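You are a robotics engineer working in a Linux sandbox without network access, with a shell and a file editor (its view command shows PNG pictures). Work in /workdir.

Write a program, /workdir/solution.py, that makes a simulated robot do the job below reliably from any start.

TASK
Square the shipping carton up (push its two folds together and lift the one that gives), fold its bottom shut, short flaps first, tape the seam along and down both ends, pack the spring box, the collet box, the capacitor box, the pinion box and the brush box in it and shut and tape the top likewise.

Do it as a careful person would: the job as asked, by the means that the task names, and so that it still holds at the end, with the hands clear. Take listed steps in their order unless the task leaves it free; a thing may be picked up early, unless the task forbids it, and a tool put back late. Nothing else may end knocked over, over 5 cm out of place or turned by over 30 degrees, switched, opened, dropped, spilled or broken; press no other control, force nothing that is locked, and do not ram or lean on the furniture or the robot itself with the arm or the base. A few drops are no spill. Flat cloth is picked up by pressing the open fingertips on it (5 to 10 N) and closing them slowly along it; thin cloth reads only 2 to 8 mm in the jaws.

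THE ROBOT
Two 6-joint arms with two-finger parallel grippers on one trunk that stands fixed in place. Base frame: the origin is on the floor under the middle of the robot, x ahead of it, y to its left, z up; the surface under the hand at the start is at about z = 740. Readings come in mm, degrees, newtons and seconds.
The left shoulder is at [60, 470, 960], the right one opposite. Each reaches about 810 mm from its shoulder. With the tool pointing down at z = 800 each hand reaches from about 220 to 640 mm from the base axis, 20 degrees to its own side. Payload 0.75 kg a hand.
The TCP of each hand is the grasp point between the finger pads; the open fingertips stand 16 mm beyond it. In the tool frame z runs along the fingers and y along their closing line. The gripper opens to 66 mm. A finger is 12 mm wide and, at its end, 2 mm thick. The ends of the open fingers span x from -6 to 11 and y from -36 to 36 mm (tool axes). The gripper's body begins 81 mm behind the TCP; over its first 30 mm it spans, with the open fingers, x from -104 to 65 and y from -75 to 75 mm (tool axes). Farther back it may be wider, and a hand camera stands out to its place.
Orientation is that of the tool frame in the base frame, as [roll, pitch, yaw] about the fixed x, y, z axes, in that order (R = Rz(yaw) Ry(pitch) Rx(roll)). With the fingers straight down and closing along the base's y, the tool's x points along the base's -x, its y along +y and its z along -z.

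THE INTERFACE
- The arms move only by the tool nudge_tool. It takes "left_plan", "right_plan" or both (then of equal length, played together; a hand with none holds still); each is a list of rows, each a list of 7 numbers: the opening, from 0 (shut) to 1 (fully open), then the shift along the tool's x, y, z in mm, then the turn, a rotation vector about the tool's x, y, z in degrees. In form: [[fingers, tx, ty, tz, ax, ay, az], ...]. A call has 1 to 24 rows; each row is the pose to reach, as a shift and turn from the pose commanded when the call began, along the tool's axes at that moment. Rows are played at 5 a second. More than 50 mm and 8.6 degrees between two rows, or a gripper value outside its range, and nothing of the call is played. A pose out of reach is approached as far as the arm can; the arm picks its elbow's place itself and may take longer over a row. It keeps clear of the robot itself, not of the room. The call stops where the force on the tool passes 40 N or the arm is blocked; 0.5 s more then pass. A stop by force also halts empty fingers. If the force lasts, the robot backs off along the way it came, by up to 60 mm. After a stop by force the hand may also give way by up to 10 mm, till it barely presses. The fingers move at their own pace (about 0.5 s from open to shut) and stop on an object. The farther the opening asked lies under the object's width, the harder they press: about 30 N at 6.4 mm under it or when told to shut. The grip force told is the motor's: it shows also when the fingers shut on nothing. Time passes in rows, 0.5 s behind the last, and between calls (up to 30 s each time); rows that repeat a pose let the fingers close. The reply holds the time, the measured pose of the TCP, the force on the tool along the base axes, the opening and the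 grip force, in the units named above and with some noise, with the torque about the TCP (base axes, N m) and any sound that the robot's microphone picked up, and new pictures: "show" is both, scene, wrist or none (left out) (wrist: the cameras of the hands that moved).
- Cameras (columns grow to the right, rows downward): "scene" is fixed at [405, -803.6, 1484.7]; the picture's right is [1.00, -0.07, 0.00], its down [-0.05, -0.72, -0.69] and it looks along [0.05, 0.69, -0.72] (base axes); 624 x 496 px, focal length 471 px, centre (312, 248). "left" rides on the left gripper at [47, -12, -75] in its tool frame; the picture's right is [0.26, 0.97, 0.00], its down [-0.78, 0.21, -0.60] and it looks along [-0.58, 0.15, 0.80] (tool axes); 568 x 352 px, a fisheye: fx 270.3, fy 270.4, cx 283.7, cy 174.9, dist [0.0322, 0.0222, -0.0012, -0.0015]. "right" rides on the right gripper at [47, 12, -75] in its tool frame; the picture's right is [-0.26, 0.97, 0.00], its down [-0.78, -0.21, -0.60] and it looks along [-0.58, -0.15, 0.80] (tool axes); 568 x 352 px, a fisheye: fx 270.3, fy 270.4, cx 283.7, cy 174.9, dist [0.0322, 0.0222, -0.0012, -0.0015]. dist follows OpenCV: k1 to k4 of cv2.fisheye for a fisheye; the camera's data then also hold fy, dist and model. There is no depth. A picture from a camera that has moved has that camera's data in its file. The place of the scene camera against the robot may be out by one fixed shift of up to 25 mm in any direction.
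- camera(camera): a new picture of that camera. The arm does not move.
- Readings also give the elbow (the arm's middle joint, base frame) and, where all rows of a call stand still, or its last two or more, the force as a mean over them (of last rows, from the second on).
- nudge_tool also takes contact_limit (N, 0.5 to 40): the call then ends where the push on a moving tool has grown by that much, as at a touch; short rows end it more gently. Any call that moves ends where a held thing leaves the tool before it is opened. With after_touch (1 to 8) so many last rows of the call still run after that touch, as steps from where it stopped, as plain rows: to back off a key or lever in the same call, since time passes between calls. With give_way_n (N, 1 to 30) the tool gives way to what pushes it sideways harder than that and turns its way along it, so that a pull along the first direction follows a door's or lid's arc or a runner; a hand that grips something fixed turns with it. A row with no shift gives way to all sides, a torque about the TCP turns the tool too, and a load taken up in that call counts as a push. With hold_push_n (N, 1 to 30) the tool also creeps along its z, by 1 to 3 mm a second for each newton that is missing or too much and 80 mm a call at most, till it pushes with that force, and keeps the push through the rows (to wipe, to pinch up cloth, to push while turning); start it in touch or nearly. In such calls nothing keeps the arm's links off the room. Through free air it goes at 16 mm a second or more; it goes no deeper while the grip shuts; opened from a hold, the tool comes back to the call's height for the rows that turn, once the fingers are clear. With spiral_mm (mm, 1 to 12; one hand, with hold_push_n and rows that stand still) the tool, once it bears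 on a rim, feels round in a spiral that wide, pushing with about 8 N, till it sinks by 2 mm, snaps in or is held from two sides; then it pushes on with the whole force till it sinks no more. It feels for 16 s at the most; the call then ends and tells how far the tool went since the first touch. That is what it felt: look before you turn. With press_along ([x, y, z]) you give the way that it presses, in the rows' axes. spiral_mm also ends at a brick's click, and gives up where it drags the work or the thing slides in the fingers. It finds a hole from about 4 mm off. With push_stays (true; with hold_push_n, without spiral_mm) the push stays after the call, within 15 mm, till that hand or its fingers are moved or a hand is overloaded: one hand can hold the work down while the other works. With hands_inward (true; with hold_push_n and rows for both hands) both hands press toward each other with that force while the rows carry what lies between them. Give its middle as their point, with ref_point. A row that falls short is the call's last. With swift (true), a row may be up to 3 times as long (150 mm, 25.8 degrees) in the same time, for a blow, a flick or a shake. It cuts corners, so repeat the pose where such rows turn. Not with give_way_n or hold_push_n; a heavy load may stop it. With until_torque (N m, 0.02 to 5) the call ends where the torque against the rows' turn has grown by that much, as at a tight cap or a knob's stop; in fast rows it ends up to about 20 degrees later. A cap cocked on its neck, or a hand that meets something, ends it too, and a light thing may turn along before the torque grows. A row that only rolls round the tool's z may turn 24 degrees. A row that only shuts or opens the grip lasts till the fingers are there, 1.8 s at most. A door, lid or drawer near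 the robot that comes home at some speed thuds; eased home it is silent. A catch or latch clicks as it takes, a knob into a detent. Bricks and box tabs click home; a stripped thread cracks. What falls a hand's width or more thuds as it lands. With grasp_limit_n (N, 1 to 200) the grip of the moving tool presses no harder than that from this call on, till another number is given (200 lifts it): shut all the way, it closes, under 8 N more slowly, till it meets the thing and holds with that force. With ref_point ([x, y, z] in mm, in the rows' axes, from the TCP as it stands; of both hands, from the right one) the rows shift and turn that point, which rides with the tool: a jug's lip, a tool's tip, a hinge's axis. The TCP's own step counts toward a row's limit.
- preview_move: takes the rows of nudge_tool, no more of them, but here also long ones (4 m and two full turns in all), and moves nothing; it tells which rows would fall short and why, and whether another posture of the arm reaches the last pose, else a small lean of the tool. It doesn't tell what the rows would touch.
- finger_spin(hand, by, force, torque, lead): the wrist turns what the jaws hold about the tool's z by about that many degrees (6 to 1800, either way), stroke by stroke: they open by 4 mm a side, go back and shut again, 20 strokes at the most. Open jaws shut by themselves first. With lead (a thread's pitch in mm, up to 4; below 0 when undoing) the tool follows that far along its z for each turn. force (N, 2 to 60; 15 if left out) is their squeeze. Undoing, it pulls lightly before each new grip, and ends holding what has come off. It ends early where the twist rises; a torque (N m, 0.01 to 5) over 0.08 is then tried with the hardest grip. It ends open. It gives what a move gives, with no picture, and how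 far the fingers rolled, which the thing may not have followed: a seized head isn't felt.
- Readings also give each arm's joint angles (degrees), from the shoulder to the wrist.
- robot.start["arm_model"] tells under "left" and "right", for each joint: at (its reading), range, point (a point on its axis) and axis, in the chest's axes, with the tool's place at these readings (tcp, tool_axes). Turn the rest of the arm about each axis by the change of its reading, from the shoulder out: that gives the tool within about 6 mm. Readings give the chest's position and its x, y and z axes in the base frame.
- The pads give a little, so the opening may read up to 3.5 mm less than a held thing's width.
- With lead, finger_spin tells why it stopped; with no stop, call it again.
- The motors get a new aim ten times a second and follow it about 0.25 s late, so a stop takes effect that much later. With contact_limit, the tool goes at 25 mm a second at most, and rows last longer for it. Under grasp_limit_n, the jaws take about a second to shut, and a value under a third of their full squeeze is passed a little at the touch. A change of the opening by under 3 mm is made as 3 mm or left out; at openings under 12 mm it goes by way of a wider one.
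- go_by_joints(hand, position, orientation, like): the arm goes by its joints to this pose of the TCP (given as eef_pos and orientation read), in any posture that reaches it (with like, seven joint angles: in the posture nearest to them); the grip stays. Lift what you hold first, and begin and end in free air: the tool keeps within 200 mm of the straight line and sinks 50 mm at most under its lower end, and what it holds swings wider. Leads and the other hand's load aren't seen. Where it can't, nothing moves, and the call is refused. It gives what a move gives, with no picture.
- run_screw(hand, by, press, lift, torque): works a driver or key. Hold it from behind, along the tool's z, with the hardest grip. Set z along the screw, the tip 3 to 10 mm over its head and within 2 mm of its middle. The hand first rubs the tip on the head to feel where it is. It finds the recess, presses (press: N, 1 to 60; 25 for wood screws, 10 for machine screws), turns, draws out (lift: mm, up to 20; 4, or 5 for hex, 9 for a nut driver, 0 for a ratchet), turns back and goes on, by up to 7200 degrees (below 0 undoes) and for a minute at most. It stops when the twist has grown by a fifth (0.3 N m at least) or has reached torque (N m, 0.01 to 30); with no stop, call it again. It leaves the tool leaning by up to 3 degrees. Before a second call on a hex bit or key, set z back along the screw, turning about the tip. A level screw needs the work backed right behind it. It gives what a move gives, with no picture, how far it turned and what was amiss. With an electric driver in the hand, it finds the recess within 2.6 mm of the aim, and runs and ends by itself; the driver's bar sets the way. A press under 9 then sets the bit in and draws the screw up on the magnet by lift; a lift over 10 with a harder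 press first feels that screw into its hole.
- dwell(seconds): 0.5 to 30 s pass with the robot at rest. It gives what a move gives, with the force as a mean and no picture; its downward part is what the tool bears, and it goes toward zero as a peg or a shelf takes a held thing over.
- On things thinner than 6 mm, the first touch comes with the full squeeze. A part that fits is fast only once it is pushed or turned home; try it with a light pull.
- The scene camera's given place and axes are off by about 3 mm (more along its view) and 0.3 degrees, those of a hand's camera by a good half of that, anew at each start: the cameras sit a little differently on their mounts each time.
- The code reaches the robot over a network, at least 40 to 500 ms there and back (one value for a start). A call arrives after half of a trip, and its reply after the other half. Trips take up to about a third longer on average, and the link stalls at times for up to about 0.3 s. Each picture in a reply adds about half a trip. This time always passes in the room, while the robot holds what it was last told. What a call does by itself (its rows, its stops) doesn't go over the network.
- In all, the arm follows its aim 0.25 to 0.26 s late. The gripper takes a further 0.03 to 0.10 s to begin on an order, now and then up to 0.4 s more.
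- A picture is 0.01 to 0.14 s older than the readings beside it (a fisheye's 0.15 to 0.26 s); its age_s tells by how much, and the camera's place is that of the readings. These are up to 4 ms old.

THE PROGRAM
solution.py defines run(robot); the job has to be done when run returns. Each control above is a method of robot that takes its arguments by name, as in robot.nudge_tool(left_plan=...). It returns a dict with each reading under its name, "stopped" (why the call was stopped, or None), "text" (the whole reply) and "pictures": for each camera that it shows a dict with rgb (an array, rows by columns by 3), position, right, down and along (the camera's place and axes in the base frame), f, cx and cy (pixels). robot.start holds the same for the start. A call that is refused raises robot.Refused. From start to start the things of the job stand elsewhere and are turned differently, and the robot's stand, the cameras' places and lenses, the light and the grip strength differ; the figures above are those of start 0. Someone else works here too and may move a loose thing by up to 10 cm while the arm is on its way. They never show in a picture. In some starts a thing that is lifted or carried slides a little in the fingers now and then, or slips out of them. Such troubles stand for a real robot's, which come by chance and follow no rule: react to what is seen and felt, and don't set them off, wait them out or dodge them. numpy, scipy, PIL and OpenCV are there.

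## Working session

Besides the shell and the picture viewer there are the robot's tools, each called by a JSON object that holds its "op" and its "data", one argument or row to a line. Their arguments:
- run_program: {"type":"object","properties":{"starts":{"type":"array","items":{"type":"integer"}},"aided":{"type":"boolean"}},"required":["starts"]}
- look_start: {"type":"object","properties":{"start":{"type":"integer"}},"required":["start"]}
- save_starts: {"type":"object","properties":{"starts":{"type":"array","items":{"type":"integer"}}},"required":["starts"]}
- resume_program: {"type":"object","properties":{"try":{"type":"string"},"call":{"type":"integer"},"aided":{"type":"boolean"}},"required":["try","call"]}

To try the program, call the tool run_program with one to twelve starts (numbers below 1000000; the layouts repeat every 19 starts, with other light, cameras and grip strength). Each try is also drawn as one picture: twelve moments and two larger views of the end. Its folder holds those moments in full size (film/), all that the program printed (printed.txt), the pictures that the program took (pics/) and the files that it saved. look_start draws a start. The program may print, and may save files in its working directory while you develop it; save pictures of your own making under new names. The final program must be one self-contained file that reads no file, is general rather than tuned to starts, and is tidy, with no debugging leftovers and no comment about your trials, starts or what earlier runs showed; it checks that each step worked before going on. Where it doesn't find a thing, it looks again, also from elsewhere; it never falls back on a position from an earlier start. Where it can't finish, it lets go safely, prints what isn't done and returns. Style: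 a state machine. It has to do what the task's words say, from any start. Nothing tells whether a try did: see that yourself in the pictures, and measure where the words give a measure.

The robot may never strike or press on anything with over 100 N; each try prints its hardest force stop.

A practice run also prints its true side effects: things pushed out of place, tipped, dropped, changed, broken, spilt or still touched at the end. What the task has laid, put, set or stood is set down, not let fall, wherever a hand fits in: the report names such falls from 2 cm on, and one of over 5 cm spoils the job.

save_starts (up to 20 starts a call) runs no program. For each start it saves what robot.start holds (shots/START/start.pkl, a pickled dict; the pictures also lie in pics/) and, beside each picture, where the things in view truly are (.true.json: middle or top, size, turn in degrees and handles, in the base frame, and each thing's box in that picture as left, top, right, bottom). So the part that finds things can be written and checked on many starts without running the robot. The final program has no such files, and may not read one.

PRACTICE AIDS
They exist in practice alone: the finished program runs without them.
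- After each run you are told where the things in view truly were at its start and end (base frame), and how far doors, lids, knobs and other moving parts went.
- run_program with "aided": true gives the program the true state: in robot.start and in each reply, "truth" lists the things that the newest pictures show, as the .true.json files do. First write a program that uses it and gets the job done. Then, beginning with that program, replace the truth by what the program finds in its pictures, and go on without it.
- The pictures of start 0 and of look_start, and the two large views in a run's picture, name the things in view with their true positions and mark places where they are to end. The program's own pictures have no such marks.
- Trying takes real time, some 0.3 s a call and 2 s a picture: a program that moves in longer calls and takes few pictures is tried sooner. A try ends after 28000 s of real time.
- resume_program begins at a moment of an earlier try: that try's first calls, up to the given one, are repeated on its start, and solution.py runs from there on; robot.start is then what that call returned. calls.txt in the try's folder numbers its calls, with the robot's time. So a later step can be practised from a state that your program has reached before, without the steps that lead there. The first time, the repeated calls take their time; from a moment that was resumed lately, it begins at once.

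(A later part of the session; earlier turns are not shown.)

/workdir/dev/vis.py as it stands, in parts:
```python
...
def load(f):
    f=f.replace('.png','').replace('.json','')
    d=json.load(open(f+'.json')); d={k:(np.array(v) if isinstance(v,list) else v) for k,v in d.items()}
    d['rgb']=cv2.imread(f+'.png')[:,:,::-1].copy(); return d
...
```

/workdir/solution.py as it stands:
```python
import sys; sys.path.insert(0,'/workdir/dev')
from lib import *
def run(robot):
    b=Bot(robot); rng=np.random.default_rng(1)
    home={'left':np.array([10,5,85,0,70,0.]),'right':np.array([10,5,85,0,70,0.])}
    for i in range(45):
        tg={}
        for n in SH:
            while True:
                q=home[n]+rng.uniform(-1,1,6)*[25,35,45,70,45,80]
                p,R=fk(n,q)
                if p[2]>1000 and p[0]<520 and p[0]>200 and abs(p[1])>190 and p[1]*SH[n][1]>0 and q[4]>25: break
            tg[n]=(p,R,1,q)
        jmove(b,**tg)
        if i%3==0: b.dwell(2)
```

```bash
cd /workdir; mkdir -p src
cat > src/10_geometry.py <<'EOF'
"""Squares a flat shipping carton, closes and tapes its bottom, packs five boxes and closes and tapes its top.

Lengths are in mm, angles in degrees, forces in N; places are in the base frame unless a name says otherwise.
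"""
import itertools
from collections import namedtuple

import cv2
import numpy as np
from scipy import ndimage, optimize
from scipy.spatial.transform import Rotation

X, Y, Z = np.eye(3)
NO_PUSH = np.zeros(3)
TABLE = 740.0


class Setback(Exception):
    """A step did not work out."""


class Blocked(Setback):
    """The robot stopped a move."""


class Unreachable(Setback):
    """An arm cannot take a pose."""


# ---------------------------------------------------------------- geometry

def sin(angle):
    return np.sin(np.radians(angle))


def cos(angle):
    return np.cos(np.radians(angle))


def wrap(angle, period=360.0):
    return (angle + period / 2) % period - period / 2


def norm(v):
    return float(np.linalg.norm(v))


def unit(v):
    return np.asarray(v, float) / norm(v)


def heading(angle):
    return np.array([cos(angle), sin(angle), 0.0])


def azimuth(v):
    return float(np.degrees(np.arctan2(v[1], v[0])))


def turn(axis, angle):
    """The matrix of a turn about a unit axis."""
    x, y, z = axis
    k = np.array([[0, -z, y], [z, 0, -x], [-y, x, 0]])
    return np.eye(3) + sin(angle) * k + (1 - cos(angle)) * k @ k


def from_vector(v):
    return Rotation.from_rotvec(v, degrees=True).as_matrix()


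def to_vector(matrix):
    return Rotation.from_matrix(matrix).as_rotvec(degrees=True)


def axes(z, x):
    """The frame with this z axis whose x axis comes nearest to x."""
    z = unit(z)
    x = unit(x - z * (z @ x))
    return np.column_stack([x, np.cross(z, x), z])


class Pose(namedtuple("Pose", "p R")):
    """A place and three axes. The place of a hand is the point between its fingertips."""

    def __add__(self, shift):
        return Pose(self.p + shift, self.R)

    def __matmul__(self, other):
        return Pose(self.at(other.p), self.R @ other.R)

    def at(self, local):
        return self.p + np.asarray(local, float) @ self.R.T

    def local(self, points):
        return (np.asarray(points, float) - self.p) @ self.R

    def inverse(self):
        return Pose(-self.p @ self.R, self.R.T)

    def back(self, distance):
        return self + -distance * self.R[:, 2]

    def turned(self, axis, angle, about=None):
        about = self.p if about is None else about
        spin = turn(axis, angle)
        return Pose(about + spin @ (self.p - about), spin @ self.R)

    def rolled(self, angle):
        return self.turned(self.R[:, 2], angle)

    def toward(self, other, share):
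        return Pose(self.p + share * (other.p - self.p), self.R @ from_vector(share * to_vector(self.R.T @ other.R)))

    def angle_to(self, other):
        return norm(to_vector(self.R.T @ other.R))


def upright(place, yaw):
    return Pose(np.asarray(place, float), turn(Z, yaw))
EOF
cat > src/20_arms.py <<'EOF'


# ---------------------------------------------------------------- the arms

Goal = namedtuple("Goal", "pose grip push", defaults=(None, NO_PUSH))
Block = namedtuple("Block", "pose half")


class Arm:
    """Kinematics and state of one arm, with a model of its soft, sticky joints."""

    UPPER, FORE, HAND, TIP, CRANK = 305.94, 300.0, 216.0, 16.0, 11.31
    LOW = np.array([-173, -102, 6, -173, -103, -173.0])
    HIGH = np.array([173, 68, 175, 173, 124, 173.0])
    STRETCH = 601.0
    STIFFNESS = np.radians([85, 265, 227, 48, 70, 25])
    FRICTION = np.array([0.30, 0.42, 0.45, 0.2, 0.17, 0.33])
    SAG = np.array([0, 0.19, 0.14, 1.4, 0.65, 0])
    HAND_BALLS = np.array([[0, 30, -12, 12], [0, -30, -12, 12], [0, 35, -55, 22], [0, -35, -55, 22],
                           [0, 45, -115, 32], [0, -45, -115, 32], [0, 0, -150, 45], [42, 0, -112, 26],
                           [-75, 0, -135, 33], [0, 0, -216, 50]], float)

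    def __init__(self, name, reply):
        self.name = name
        side = 1 if name == "left" else -1
        self.shoulder = np.array(reply["chest position"], float) + [60, 470 * side, 0]
        self.signs = np.array([-side, 1, 1, -side, 1, -side], float)
        self.read(reply)
        self.grip = 1.0
        self.load = None
        self.cargo = np.zeros((0, 4))
        self.rest()

    def read(self, reply):
        tool = Rotation.from_euler("xyz", reply[self.name + "_orientation"], degrees=True).as_matrix()
        self.pose = Pose(np.array(reply[self.name + "_eef_pos"], float), tool).back(-self.TIP)
        self.joints = np.delete(np.array(reply[self.name + "_joint angles"], float), 2)
        self.opening = reply[self.name + "_opening"]

    def rest(self):
        """Takes the measured pose for the commanded one, as the robot does after a stop."""
        self.sent, self.aim, self.push = self.pose, self.joints.copy(), NO_PUSH
        self.drift, self.trim, self.synced = np.zeros(6), np.zeros(6), False

    @property
    def target(self):
        return self.forward(self.aim)

    def chain(self, joints):
        """The hand's pose, and a point and the direction of every joint's axis."""
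        q = joints * self.signs
        waist = turn(Z, q[0])
        elbow = self.shoulder + waist @ turn(Y, q[1] + self.CRANK) @ Z * self.UPPER
        fore = waist @ turn(Y, q[1] + q[2] - 90)
        wrist = elbow + fore[:, 0] * self.FORE
        twisted = fore @ turn(X, q[3])
        bent = twisted @ turn(Y, q[4])
        hand = Pose(wrist + bent[:, 0] * self.HAND, bent @ turn(X, q[5]) @ turn(Y, 90))
        points = np.array([self.shoulder, self.shoulder, elbow, wrist, wrist, wrist])
        ways = np.array([Z, waist[:, 1], waist[:, 1], fore[:, 0], twisted[:, 1], bent[:, 0]])
        return hand, points, ways * self.signs[:, None]

    def forward(self, joints):
        return self.chain(joints)[0]

    def stretch(self, pose):
        return norm(pose.back(self.HAND).p - self.shoulder)

    def postures(self, pose):
        """Both sets of joint angles that give a pose, whatever the joints' ranges."""
        wrist = pose.back(self.HAND).p - self.shoulder
        span = min(norm(wrist), self.UPPER + self.FORE - 0.5)
        rise = np.degrees(np.arccos((self.UPPER ** 2 + span ** 2 - self.FORE ** 2) / (2 * self.UPPER * span)))
        knee = np.degrees(np.arccos((self.UPPER ** 2 + self.FORE ** 2 - span ** 2) / (2 * self.UPPER * self.FORE)))
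        arm = [azimuth(wrist), azimuth([wrist[2], norm(wrist[:2])]) - rise - self.CRANK, 180 - knee + self.CRANK]
        m = (turn(Z, arm[0]) @ turn(Y, arm[1] + arm[2] - 90)).T @ pose.R @ turn(Y, -90)
        twist, roll = azimuth([-m[2, 0], m[1, 0]]), azimuth([m[0, 2], m[0, 1]])
        bend = np.degrees(np.arccos(np.clip(m[0, 0], -1, 1)))
        return [np.array(arm + wrist_joints) * self.signs
                for wrist_joints in ([twist, bend, roll], [wrap(twist + 180), -bend, wrap(roll + 180)])]

    def margin(self, joints):
        return float(min((joints - self.LOW).min(), (self.HIGH - joints).min()))

    def within_reach(self, pose):
        """The pose, leant toward the shoulder as far as the arm's length demands."""
        axis = np.cross(pose.R[:, 2], pose.p - self.shoulder)
        for lean in range(70):
            leant = pose.turned(unit(axis), lean) if lean else pose
            if self.stretch(leant) <= self.STRETCH:
                return leant
        raise Unreachable(f"the {self.name} arm is too short")

    def solve(self, pose, near=None):
        """Joint angles for a pose: those nearest to `near`, or those with the wrist bent forward."""
        options = self.postures(self.within_reach(pose))
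        joints = options[0] if near is None else min(options, key=lambda q: np.abs(q - near).sum())
        if self.margin(joints) < 0:
            raise Unreachable(f"the {self.name} arm's joints end before {np.round(joints)}")
        return joints

    def torques(self, joints, place, force):
        """Joint torques (N m) that a force at a place makes."""
        _, points, ways = self.chain(joints)
        return np.einsum("ij,ij->i", np.cross(place - points, force), ways) / 1000

    def command(self, joints, push):
        """The pose to command so that the arm comes to these joint angles and pushes with this force."""
        hand, points, ways = self.chain(joints)
        weights = [((points[2] + points[3]) / 2, 8.8, 3), (hand.back(156).p, 7.8, 6), ((points[1] + points[2]) / 2, 7.8, 2)]
        gravity = sum(self.torques(joints, place, -weight * Z) * (np.arange(6) < count) for place, weight, count in weights)
        effort = self.torques(joints, hand.p, push)
        if self.load is not None:
            effort = effort + self.torques(joints, hand.at(self.load[1]), self.load[0] * Z)
        return self.forward(joints - self.SAG * gravity + effort / self.STIFFNESS + self.FRICTION * self.drift + self.trim)

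    def balls(self, joints):
        """Spheres (x, y, z, radius) that enclose the forearm, the hand and what it holds."""
        hand, points, _ = self.chain(joints)
        local = np.vstack([self.HAND_BALLS, self.cargo])
        forearm = [[*(points[2] + share * (points[3] - points[2])), 48] for share in (0, 0.25, 0.5, 0.75)]
        return np.vstack([np.column_stack([hand.at(local[:, :3]), local[:, 3]]), forearm])


class Rig:
    """Moves both arms."""

    READY = np.array([5, -25, 105, 0, 85, 0.0])

    def __init__(self, robot):
        self.robot = robot
        self.left, self.right = self.arms = Arm("left", robot.start), Arm("right", robot.start)
        self.obstacles = lambda: []

    def call(self, control, **arguments):
        reply = getattr(self.robot, control)(**arguments)
        if "left_eef_pos" in reply:
            for arm in self.arms:
                arm.read(reply)
        return reply

    def wait(self, seconds):
        self.call("dwell", seconds=seconds)

    def play(self, tracks, **options):
        """Runs tracks {arm: [(joints, grip, push), ...]} of equal length."""
        rows = {arm: [] for arm in tracks}
        for knots in zip(*tracks.values()):
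            steps = {}
            for arm, (joints, grip, push) in zip(tracks, knots):
                arm.drift = np.clip(arm.drift + (joints - arm.aim) / 0.2, -1, 1)
                arm.aim, arm.grip, arm.push = joints, grip, push
                steps[arm] = (rows[arm][-1][0] if rows[arm] else arm.sent), arm.command(joints, push)
            parts = max(int(max(norm(a.back(Arm.TIP).p - b.back(Arm.TIP).p) / 46, a.angle_to(b) / 8.3)) + 1
                        for a, b in steps.values())
            for arm, (a, b) in steps.items():
                rows[arm] += [(a.toward(b, (i + 1) / parts), arm.grip) for i in range(parts)]
        count = len(next(iter(rows.values())))
        chunk = -(-count // -(-count // 24))
        for first in range(0, count, chunk):
            plans = {}
            for arm in tracks:
                origin = arm.sent.back(Arm.TIP)
                part = rows[arm][first:first + chunk]
                plans[arm.name + "_plan"] = [[float(v) for v in (grip, *origin.local(pose.back(Arm.TIP).p),
                                                                 *to_vector(origin.R.T @ pose.R))] for pose, grip in part]
                arm.sent = part[-1][0]
            reply = self.call("nudge_tool", **plans, **options)
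            if reply["stopped"] or "would meet" in reply["text"]:
                for arm in tracks:
                    arm.rest()
                raise Blocked(reply["stopped"] or "the arms would meet")
            if "out of reach" in reply["text"]:
                for arm in tracks:
                    arm.synced = False

    def move(self, ways, step=25.0, sweep=6.0, **options):
        """Takes hands along straight lines through {arm: goal or goals}, `step` mm and `sweep` degrees a row."""
        ways = {arm: [g if isinstance(g, Goal) else Goal(g) for g in (way if isinstance(way, list) else [way])]
                for arm, way in ways.items()}
        legs = max(len(way) for way in ways.values())
        last = {arm: Goal(arm.target, arm.grip, arm.push) for arm in ways}
        tracks = {arm: [] for arm in ways}
        for leg in range(legs):
            goals = {arm: way[min(leg, len(way) - 1)] for arm, way in ways.items()}
            goals = {arm: Goal(arm.within_reach(g.pose), last[arm].grip if g.grip is None else g.grip, g.push)
                     for arm, g in goals.items()}
            count = max(int(max(norm(g.pose.p - last[arm].pose.p) / step, g.pose.angle_to(last[arm].pose) / sweep,
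                                norm(g.push - last[arm].push) / 4)) + 1 for arm, g in goals.items())
            shares = list(np.arange(1, count + 1) / count)
            if leg == legs - 1:
                shares[-1:] = [1 - 0.4 / count, 1 - 0.1 / count, 1]
            for arm, goal in goals.items():
                for share in shares:
                    near = tracks[arm][-1][0] if tracks[arm] else arm.aim
                    joints = arm.solve(last[arm].pose.toward(goal.pose, share), near)
                    if np.abs(joints - near).max() > 100:
                        raise Unreachable(f"the {arm.name} wrist would have to flip")
                    tracks[arm].append((joints, goal.grip, last[arm].push + share * (goal.push - last[arm].push)))
            last = goals
        self.play(tracks, **options)

    def jaws(self, grips, rows=4, **options):
        self.play({arm: [(arm.aim, grip, arm.push)] * rows for arm, grip in grips.items()}, **options)

    def settle(self, arms, tolerance=2.0, rounds=3):
        """Makes up for what the joints' friction has left of the way; for hands in free air."""
        for _ in range(rounds):
            astray = [arm for arm in arms if norm(arm.pose.p - arm.target.p) > tolerance]
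            if not astray:
                return
            for arm in astray:
                levers = np.array([arm.torques(arm.aim, arm.pose.p, force)[:3] for force in np.eye(3)]) * np.radians(1000)
                error = np.r_[np.linalg.solve(levers.T @ levers + 0.3 * np.eye(3), levers.T @ (arm.target.p - arm.pose.p)), 0, 0, 0]
                error[np.abs(error) < 0.05] = 0
                onward = error * arm.drift > 0.5 * np.abs(error)
                arm.trim = np.clip(arm.trim + np.where(onward, error, 0.3 * error), -1.5, 1.5)
                arm.drift = np.where(error != 0, np.sign(error), arm.drift)
            self.play({arm: [(arm.aim, arm.grip, arm.push)] * 2 for arm in astray})

    def sync(self, arm, joints):
        """Goes to nearby joint angles by an absolute order, after which the commanded pose is known again."""
        arm.drift, arm.trim = np.sign(joints - arm.aim), np.zeros(6)
        pose = arm.command(joints, NO_PUSH)
        try:
            reply = self.call("go_by_joints", hand=arm.name, position=pose.back(Arm.TIP).p.tolist(),
                              orientation=Rotation.from_matrix(pose.R).as_euler("xyz", degrees=True).tolist(),
                              like=np.insert(joints, 2, 0).tolist())
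        except self.robot.Refused:
            return
        if reply["stopped"]:
            arm.rest()
            raise Blocked(reply["stopped"])
        arm.sent, arm.aim, arm.push, arm.synced = pose, joints, NO_PUSH, True

    def clearance(self, arm, joints, blocks):
        """How far the arm keeps from the table, the blocks and the other arm."""
        balls = arm.balls(joints)
        other = self.arms[arm is self.left]
        theirs = other.balls(other.aim)
        gaps = [balls[:, 2] - TABLE - 45 - balls[:, 3],
                (np.linalg.norm(balls[:, None, :3] - theirs[:, :3], axis=2) - theirs[:, 3]).min(1) - balls[:, 3]]
        for block in blocks:
            outside = np.abs(block.pose.local(balls[:, :3])) - block.half
            gaps.append(np.linalg.norm(np.maximum(outside, 0), axis=1) + np.minimum(outside.max(1), 0) - balls[:, 3])
        return min(gap.min() for gap in gaps)

    def route(self, arm, joints):
        """Joint angles to pass on the way to `joints` so as to keep clear of everything."""
        def raised(q, height):
            pose = arm.forward(q) + height * Z
            try:
                return [arm.solve(pose, q)] if height else []
            except Unreachable:
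                return []

        def worst(stops):
            samples = [a + (b - a) * share for a, b in zip(stops, stops[1:])
                       for share in np.linspace(0, 1, int(np.abs(b - a).max() / 6) + 2)]
            return min(self.clearance(arm, q, blocks) for q in samples)

        blocks = self.obstacles()
        enough = min(20, worst([arm.aim] * 2) - 3, worst([joints] * 2) - 3)
        best, best_gap = None, -np.inf
        for middle, height in itertools.product(([], [self.READY]), (0, 60, 130, 220)):
            stops = [arm.aim] + raised(arm.aim, height) + middle + raised(joints, height) + [joints]
            gap = worst(stops)
            if gap > best_gap:
                best, best_gap = stops, gap
            if gap >= enough:
                break
        return best

    def travel(self, arm, goal, grip=None, near=None, pace=7.0):
        """Takes a hand through free air to a pose or to joint angles."""
        joints = arm.solve(goal, near) if isinstance(goal, Pose) else goal
        stops = self.route(arm, joints)
        arm.trim = np.zeros(6)
        for a, b in zip(stops, stops[1:]):
            if a[4] * b[4] < 0:
                self.sync(arm, b)
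                continue
            count = int(1.5 * (np.abs(b - a) * [1.8, 1.8, 1.6, 0.8, 1, 0.7]).max() / pace) + 2
            shares = (1 - cos(np.arange(1, count + 1) * 180 / count)) / 2
            self.play({arm: [(a + (b - a) * share, arm.grip if grip is None else grip, NO_PUSH) for share in shares]})
        if not arm.synced or np.abs(arm.joints - joints).max() > 8:
            self.sync(arm, joints)
        if np.abs(arm.joints - joints).max() > 8:
            raise Blocked(f"the {arm.name} arm did not get there")
EOF
python3 -c "
import pickle;s=pickle.load(open('/workdir/shots/0/start.pkl','rb'));print(list(s.keys()));print(s['chest position'] if 'chest position' in s else None)
import numpy as np
for i in range(19):
    s=pickle.load(open(f'/workdir/shots/{i}/start.pkl','rb'));print(i,s.get('chest position'),np.round(s['arm_model']['left'][ 'joints'][0]['point'],1) if 'joints' in s['arm_model']['left'] else list(s['arm_model']['left'])[:8],np.round(s['pictures']['scene']['position']),round(s['pictures']['scene']['f']),s['pictures']['scene']['rgb'].shape,s['pictures']['left']['rgb'].shape, s['left_joint angles'][5],s['right_joint angles'][5])
"
```

```text
['stopped', 'text', 'clock', 'left_eef_pos', 'left_orientation', 'left_force', 'left_ft_torque', 'left_opening', 'left_grasp_force', 'left_joint angles', 'left_elbow', 'right_eef_pos', 'right_orientation', 'right_force', 'right_ft_torque', 'right_opening', 'right_grasp_force', 'right_joint angles', 'right_elbow', 'chest position', 'chest axes', 'pictures', 'arm_model']
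[0.0, -0.0, 960.1]
0 [0.0, -0.0, 960.1] ['at', 'range', 'point', 'axis', 'slides', 'tcp', 'tool_axes'] [ 405. -804. 1485.] 471 (496, 624, 3) (352, 568, 3) 106.7 93.3
1 [0.0, 0.0, 960.0] ['at', 'range', 'point', 'axis', 'slides', 'tcp', 'tool_axes'] [-384.  692. 1911.] 639 (496, 624, 3) (352, 568, 3) 84.2 81.6
2 [-0.0, -0.1, 960.0] ['at', 'range', 'point', 'axis', 'slides', 'tcp', 'tool_axes'] [  334. -1327.  1903.] 681 (496, 624, 3) (352, 568, 3) 84.6 87.8
3 [0.1, -0.1, 960.0] ['at', 'range', 'point', 'axis', 'slides', 'tcp', 'tool_axes'] [-455.  463. 2175.] 681 (496, 624, 3) (352, 568, 3) 89.4 93.5
4 [-0.1, 0.1, 960.0] ['at', 'range', 'point', 'axis', 'slides', 'tcp', 'tool_axes'] [ 241. -853. 1468.] 628 (496, 624, 3) (352, 568, 3) 91.8 83.4
5 [-0.0, -0.0, 960.1] ['at', 'range', 'point', 'axis', 'slides', 'tcp', 'tool_axes'] [ 241. -748. 1364.] 524 (496, 624, 3) (352, 568, 3) 92.8 94.6
6 [0.1, -0.1, 960.1] ['at', 'range', 'point', 'axis', 'slides', 'tcp', 'tool_axes'] [ 238. -676. 1452.] 516 (496, 624, 3) (352, 568, 3) 85.7 82.7
7 [-0.1, -0.1, 960.1] ['at', 'range', 'point', 'axis', 'slides', 'tcp', 'tool_axes'] [  322. -1045.  1772.] 681 (496, 624, 3) (352, 568, 3) 94.3 80.4
8 [-0.0, -0.0, 959.9] ['at', 'range', 'point', 'axis', 'slides', 'tcp', 'tool_axes'] [ 350. -797. 1415.] 514 (496, 624, 3) (352, 568, 3) 82.6 95.1
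9 [0.2, -0.1, 959.9] ['at', 'range', 'point', 'axis', 'slides', 'tcp', 'tool_axes'] [-586.  581. 1772.] 660 (496, 624, 3) (352, 568, 3) 75.9 89.7
10 [-0.2, 0.0, 960.1] ['at', 'range', 'point', 'axis', 'slides', 'tcp', 'tool_axes'] [ -60.  222. 1520.] 549 (496, 624, 3) (352, 568, 3) 88.7 95.6
11 [0.0, -0.3, 960.1] ['at', 'range', 'point', 'axis', 'slides', 'tcp', 'tool_axes'] [-513.  456. 1547.] 681 (496, 624, 3) (352, 568, 3) 89.0 80.2
12 [-0.0, 0.1, 960.1] ['at', 'range', 'point', 'axis', 'slides', 'tcp', 'tool_axes'] [-189.  336. 1754.] 681 (496, 624, 3) (352, 568, 3) 100.2 79.6
13 [0.0, -0.0, 960.1] ['at', 'range', 'point', 'axis', 'slides', 'tcp', 'tool_axes'] [-125.  263. 1496.] 655 (496, 624, 3) (352, 568, 3) 84.6 81.3
14 [0.1, 0.1, 959.9] ['at', 'range', 'point', 'axis', 'slides', 'tcp', 'tool_axes'] [ 364. -691. 1391.] 544 (496, 624, 3) (352, 568, 3) 94.2 98.7
15 [0.1, 0.1, 959.9] ['at', 'range', 'point', 'axis', 'slides', 'tcp', 'tool_axes'] [ 444. -753. 1488.] 532 (496, 624, 3) (352, 568, 3) 95.2 88.3
16 [0.0, 0.1, 959.9] ['at', 'range', 'point', 'axis', 'slides', 'tcp', 'tool_axes'] [ 199. -875. 1878.] 681 (496, 624, 3) (352, 568, 3) 90.4 80.1
17 [-0.0, 0.0, 959.9] ['at', 'range', 'point', 'axis', 'slides', 'tcp', 'tool_axes'] [ 318. -680. 1423.] 508 (496, 624, 3) (352, 568, 3) 82.0 95.3
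18 [-0.1, -0.0, 960.0] ['at', 'range', 'point', 'axis', 'slides', 'tcp', 'tool_axes'] [ 340. -633. 1410.] 518 (496, 624, 3) (352, 568, 3) 82.9 87.7
```

```bash
cd /workdir; sed -i 's/self.shoulder = np.array(reply\["chest position"\], float) + \[60, 470 \* side, 0\]/self.shoulder = np.array([60.0, 470.0 * side, 960.0])/' src/20_arms.py; for r in 016 024 025 026 027; do echo "--$r"; tail -n +4 runs/${r}_start18/solution.py; done; grep -h "^#.* C" runs/027_start18/printed.txt | cut -c1-40 | tr '\n' ';'
```

```text
--016
    b=Bot(robot)
    C=np.array([463,-45,740.]); X=np.array([0,-1.,0]); Y=np.cross(Z,X)
    P=lambda x,y,z: C+x*X+y*Y+z*Z
    t=30
    RL=framex(-Z*cd(t)+X*sd(t),-Y); RR=framex(-Z*cd(t)-X*sd(t),-Y)
    ol,orr=3,14
    def tcp(p,R,op):
        y=R[:,1]*np.sign(R[2,1]); return p-16*R[:,2]-(op/2+2)*y
    b.joint('left',tcp(P(-118,0,90),RL,ol),RL)
    b.joint('right',tcp(P(268,0,90),RR,orr),RR)
    b.go(left=(tcp(P(-118,0,50),RL,ol),RL,ol/66),right=(tcp(P(268,0,50),RR,orr),RR,orr/66),quiet=True)
    place(b,left=(tcp(P(-117,0,25),RL,ol),RL),right=(tcp(P(267,0,30),RR,orr),RR),n_it=3)
    touch_down(b,['left','right'])
    b.report('left'); b.report('right')
    b.look('left'); b.look('right'); b.state()
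    pl,_=b.pose('left'); pr,_=b.pose('right')
    for F,h in ((2,0),(4,0),(6,0),(6,10),(6,22),(9,25),(12,25),(15,25),(18,25),(20,25)):
        b.go(quiet=True,step=8,left=loaded(b,'left',pl,RL,F*0.8*X-6*Z),right=loaded(b,'right',pr+h*Z-10*X,RR,-F*X+(2*Z if h else -1*Z)))
        print('  F',F,h,b.pose('left')[0]-pl,b.pose('right')[0]-pr,push(b,'right'),end=' ')
        b.state()
    b.look('left'); b.look('right')
--024
    b=Bot(robot,('016_start18',42))
    C=np.array([463,-37,740.]); X=np.array([0,-1.,0]); Y=np.cross(Z,X)
    P=lambda x,y,z: C+x*X+y*Y+z*Z
    t=30
    RL=framex(-Z*cd(t)+X*sd(t),-Y); RR=framex(-Z*cd(t)-X*sd(t),-Y)
    pl,_=b.pose('left'); pr,_=b.pose('right')
    arc=lambda a,r=150: P(110+r*cd(a),0,3.5+r*sd(a))
    off=pr-arc(10.4)
    b.go(quiet=True,step=8,left=loaded(b,'left',pl,RL,4*X-6*Z),right=[loaded(b,'right',arc(a)+off,RR,-F*X+3*Z) for a,F in ((20,11),(30,8),(45,5),(60,3))]); b.state(); b.look('right')
    R2=framex(-Z*cd(40)-X*sd(40),-Y)
    # corner between the fingertips
    fork=lambda a,r=150: arc(a,r)+3.5*(X+Z)-2*R2[:,2]
    print(b.pose('right')[0]-fork(60))
    b.go(quiet=True,step=8,right=loaded(b,'right',fork(70),R2,-2*X+0*Z,g=36/66)); b.state(); b.look('right')
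    b.go(quiet=True,step=8,right=loaded(b,'right',fork(80),R2,-2*X-4*Z)); b.state(); print(b.pose('right')[0]-fork(80))
    b.go(quiet=True,step=20,left=[(pl-30*X+15*Z,RL),(pl-130*X+130*Z,RL)]); b.state()
    for a in (90,105,120,135):
        b.go(quiet=True,step=8,right=loaded(b,'right',fork(a),R2,-2*X-6*Z)); print(a,b.pose('right')[0]-fork(a),end=''); b.state()
    b.look('right')
    for a,r in ((120,152),(105,156),(90,160),(80,170),(70,200)):
        b.go(quiet=True,step=8,right=loaded(b,'right',fork(a,r),R2,3*Z)); b.state()
    b.dwell(10); b.state()
--025
    b=Bot(robot,('024_start18',44))
    C=np.array([463,-37,740.]); X=np.array([0,-1.,0]); Y=np.cross(Z,X)
    P=lambda x,y,z: C+x*X+y*Y+z*Z
    pl,_=b.pose('left'); pr,_=b.pose('right')
    RL=framex(-Z*cd(45)+X*sd(45),-Y); RR=framex(-Z*cd(30)-X*sd(30),-Y)
    arc=lambda a,r=150: P(110+r*cd(a),0,3.5+r*sd(a))
    off=np.array([-2.8,-13.9,8.5])
    def to(*A,r=140): b.go(quiet=True,step=12,right=[loaded(b,'right',arc(a,r)+off,RR,-2*X+2*Z) for a in A]); b.state()
    to(45,30,r=140); to(20,12,r=143)
    to(30,45,60,75,86); b.dwell(30); b.state()
    to(75,60,45); to(30,20); 
    to(45,60,75,86); b.dwell(30); b.dwell(30); b.dwell(30); b.dwell(30); b.state()
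    to(75,60,45); to(30,20); b.dwell(30); b.state()
--026
    b=Bot(robot,('025_start18',48))
    C=np.array([467,-36,740.]); X=np.array([0,-1.,0]); Y=np.cross(Z,X)
    P=lambda x,y,z: C+x*X+y*Y+z*Z
    pl,_=b.pose('left'); pr,_=b.pose('right')
    RR=framex(-Z*cd(30)-X*sd(30),-Y)
    arc=lambda a,r=150: P(110+r*cd(a),0,3.5+r*sd(a))
    off=np.array([-2.8,-13.9,8.5])
    def to(*A,r=140,F=2): b.go(quiet=True,step=12,right=[loaded(b,'right',arc(a,r)+off,RR,-F*X+2*Z) for a in A]); b.state()
    to(24)
    b.go(quiet=True,left=(pl-20*X+80*Z,None)); b.state()
    RL=framex(-Z*cd(48)+unit(Y+0.3*X)*sd(48),-Y)
    tip=lambda p: p-16*RL[:,2]
    print(ik('left',tip(P(0,-112,4)),RL))
    b.go(quiet=True,left=[(tip(P(-100,-160,120)),RL,0),(tip(P(0,-160,50)),RL),(tip(P(0,-140,30)),RL)])
    place(b,left=(tip(P(0,-108,16)),RL),n_it=3)
    b.go(quiet=True,left=loaded(b,'left',tip(P(0,-108,0)),RL,-12*Z)); b.report('left'); b.state(); b.look('left')
    to(35,50,65,80); to(92); to(80,60,45); to(30,20); b.look('right')
    to(35,50,65,80,95,110); to(100,80,60,45); to(30,20)
    to(35,50,65,80,95,110,125); b.look('right'); to(140); to(120,100,80); to(60); to(45); to(30,20)
--027
    b=Bot(robot,('026_start18',58))
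    C=np.array([466,-19,740.]); X=Rz(-92)[:,0]; Y=np.cross(Z,X)
    P=lambda x,y,z: C+x*X+y*Y+z*Z
    RR=framex(-Z*cd(45)-X*sd(45),-Y)
    arc=lambda a,r=150: P(110+r*cd(a),0,3.5+r*sd(a))
    def to(*A,r=128,F=2): b.go(quiet=True,step=15,right=[loaded(b,'right',arc(a,r)-16*RR[:,2],RR,-F*X+2*Z) for a in A]); b.state()
    b.go(quiet=True,right=[(P(310,0,70),RR,0),(P(280,0,45),RR,0)])
    to(12,20,35,50,65,80); to(95); to(80,60,45); to(30,20,12)
    to(20,35,50,65,80,95,110); to(100,80,60,45); to(30,20)
    to(35,50,65,80,95,110,125); b.look('right'); to(140); to(120,100,80); to(60); to(45); to(30,20)
#61 C[465.0, -16.0, 742.0] yaw-91.0 tilt;#63 C[466.0, -15.0, 742.0] yaw-90.0 tilt;#65 C[466.0, -15.0, 742.0] yaw-90.0 tilt;#67 C[466.0, -15.0, 742.0] yaw-90.0 tilt;#69 C[466.0, -15.0, 742.0] yaw-90.0 tilt;#71 C[466.0, -15.0, 742.0] yaw-90.0 tilt;#73 C[466.0, -15.0, 742.0] yaw-90.0 tilt;#75 C[466.0, -15.0, 742.0] yaw-90.0 tilt;#78 C[467.0, -14.0, 742.0] yaw-90.0 tilt;#80 C[467.0, -13.0, 742.0] yaw-90.0 tilt;#82 C[467.0, -13.0, 742.0] yaw-90.0 tilt;#84 C[467.0, -13.0, 742.0] yaw-90.0 tilt;#86 C[467.0, -13.0, 742.0] yaw-90.0 tilt;
```

```bash
cd /workdir; for r in 039 041 ; do echo "--$r"; tail -n +4 runs/${r}_start18/solution.py; done; python3 - <<'EOF'
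import json
for t in json.load(open('/workdir/shots/13/pics/000_scene.true.json'))['things']:
    if 'gun' in t['name'] or t['name'] in('shipping carton','spring box'): print(t)
EOF
```

```text
--039
    b=Bot(robot,('038_start18',238))
    W,U,L=standing(b); H=174.5
    P=lambda u,l,h: W+u*U+l*L+(H+h)*Z
    az=U*cd(150)+L*sd(150); RL=framex(-Z*cd(45)-az*sd(45),-Z)
    b.go(quiet=True,right=([430,-380,1020],None))
    b.go(quiet=True,left=ld(b,'left',P(-60,0,90),RL,1))
    off=servo(b,[{'left':P(-60,0,h)} for h in (70,55,45,35,25,15,8,4)],{'left':RL},1,tol=4); b.state()
    b.go(left=(b.cmd['left'][0]-6*Z,None)); b.state(); print(push(b,'left'))
    G=np.array([617,-394,769.]); gx=Rz(-11)[:,0]; gy=np.cross(Z,gx)
    R=framex(gx*sd(39)-Z*cd(39),-gx); g=G-73*gx-17*gy-4*Z
    b.joint('right',g-110*R[:,2],R,like=ik('right',g-110*R[:,2],R))
    place(b,right=(g-55*R[:,2],R),n_it=3); b.look('right')
    place(b,right=(g,R),n_it=3); b.look('right')
    b.go(right=[(None,None,0),(None,None,0)]); b.look('right'); tru(b,'tape')
    b.go(step=10,right=(g+100*Z,R)); b.look('right'); tru(b,'tape')
    b.go(step=20,right=(g+300*Z-100*gx,R)); b.look('right'); b.look(); tru(b,'tape')
    G,RG=gunpose(b.truth['red tape gun']); p,R=b.pose('right')
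    print(RG.T@R*100,RG.T@(p-G)-ROLLER)
--041
    b=Bot(robot,('039_start18',276))
    W,U,L=standing(b); H=174.5
    P=lambda u,l,h: W+u*U+l*L+(H+h)*Z
    relp=np.array([-215,35,-5.]); relR=framex([0.865,0,-0.5],[-1,0,0])
    def T(u,h,lam=30,F=(0,0,0)):
        A=gunR(-U,lam); p=P(u,0,h)+A@relp; return p,A@relR
    def show():
        b.look(); t=b.truth['red tape gun']; p,R=b.pose('right'); r=p-R@relR.T@relp-P(0,0,0)
        print('#',b.ncall,'roller',np.array([r@U,r@L,r[2]]),'F',push(b,'right'),{k:v for k,v in t.items() if k not in('box','size','name')},b.truth['shipping carton']['centre'])
    b.go(quiet=True,right=([470,-330,1150],None))
    p,R=T(160,70); b.go(ang=6,step=20,right=[(p-150*L,R),(p,R)]); show()
    for u,h in ((155,20),(150,-25),(135,-25),(125,-25),(118,-25),(118,-10),(118,10),(112,22),(95,22),(70,22),(40,22)):
        b.go(quiet=True,step=6,right=T(u,h)); show()
{'name': 'shipping carton', 'centre': [468.0, -157.0, 742.0], 'size': [220.0, 96.0, 4.0], 'yaw': -81.0, 'tilt': 0, 'foot_top_z': [740.0, 743.0], 'box': [283, 275, 399, 328]}
{'name': 'spring box', 'centre': [299.0, 15.0, 753.0], 'size': [60.0, 40.0, 26.0], 'yaw': -166.0, 'tilt': 0, 'foot_top_z': [740.0, 766.0], 'box': [294, 369, 347, 424]}
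{'name': 'red tape gun', 'centre': [552.0, -537.0, 769.0], 'size': [307.0, 125.0, 58.0], 'yaw': 14.0, 'tilt': 0, 'foot_top_z': [740.0, 798.0], 'handles': [[465.0, -576.0, 769.0]], 'box': [447, 118, 585, 200]}
```

```bash
cd /workdir; ls; ls src dev; cat src/10_geometry.py
```

```text
dev
pics
runs
shots
solution.py
src
start0
view
dev:
__pycache__
an1.py
an2.py
an3.py
an4.py
an5.py
an6.py
an7.py
crop.py
dry.py
heard.py
lib.py
mont.py
ortho.py
vis.py

src:
10_geometry.py
20_arms.py
"""Squares a flat shipping carton, closes and tapes its bottom, packs five boxes and closes and tapes its top.

Lengths are in mm, angles in degrees, forces in N; places are in the base frame unless a name says otherwise.
"""
import itertools
from collections import namedtuple

import cv2
import numpy as np
from scipy import ndimage, optimize
from scipy.spatial.transform import Rotation

X, Y, Z = np.eye(3)
NO_PUSH = np.zeros(3)
TABLE = 740.0


class Setback(Exception):
    """A step did not work out."""


class Blocked(Setback):
    """The robot stopped a move."""


class Unreachable(Setback):
    """An arm cannot take a pose."""


# ---------------------------------------------------------------- geometry

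def sin(angle):
    return np.sin(np.radians(angle))


def cos(angle):
    return np.cos(np.radians(angle))


def wrap(angle, period=360.0):
    return (angle + period / 2) % period - period / 2


def norm(v):
    return float(np.linalg.norm(v))


def unit(v):
    return np.asarray(v, float) / norm(v)


def heading(angle):
    return np.array([cos(angle), sin(angle), 0.0])


def azimuth(v):
    return float(np.degrees(np.arctan2(v[1], v[0])))


def turn(axis, angle):
    """The matrix of a turn about a unit axis."""
    x, y, z = axis
    k = np.array([[0, -z, y], [z, 0, -x], [-y, x, 0]])
    return np.eye(3) + sin(angle) * k + (1 - cos(angle)) * k @ k


def from_vector(v):
    return Rotation.from_rotvec(v, degrees=True).as_matrix()


def to_vector(matrix):
    return Rotation.from_matrix(matrix).as_rotvec(degrees=True)


def axes(z, x):
    """The frame with this z axis whose x axis comes nearest to x."""
    z = unit(z)
    x = unit(x - z * (z @ x))
    return np.column_stack([x, np.cross(z, x), z])


class Pose(namedtuple("Pose", "p R")):
    """A place and three axes. The place of a hand is the point between its fingertips."""

    def __add__(self, shift):
        return Pose(self.p + shift, self.R)

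    def __matmul__(self, other):
        return Pose(self.at(other.p), self.R @ other.R)

    def at(self, local):
        return self.p + np.asarray(local, float) @ self.R.T

    def local(self, points):
        return (np.asarray(points, float) - self.p) @ self.R

    def inverse(self):
        return Pose(-self.p @ self.R, self.R.T)

    def back(self, distance):
        return self + -distance * self.R[:, 2]

    def turned(self, axis, angle, about=None):
        about = self.p if about is None else about
        spin = turn(axis, angle)
        return Pose(about + spin @ (self.p - about), spin @ self.R)

    def rolled(self, angle):
        return self.turned(self.R[:, 2], angle)

    def toward(self, other, share):
        return Pose(self.p + share * (other.p - self.p), self.R @ from_vector(share * to_vector(self.R.T @ other.R)))

    def angle_to(self, other):
        return norm(to_vector(self.R.T @ other.R))


def upright(place, yaw):
    return Pose(np.asarray(place, float), turn(Z, yaw))
```

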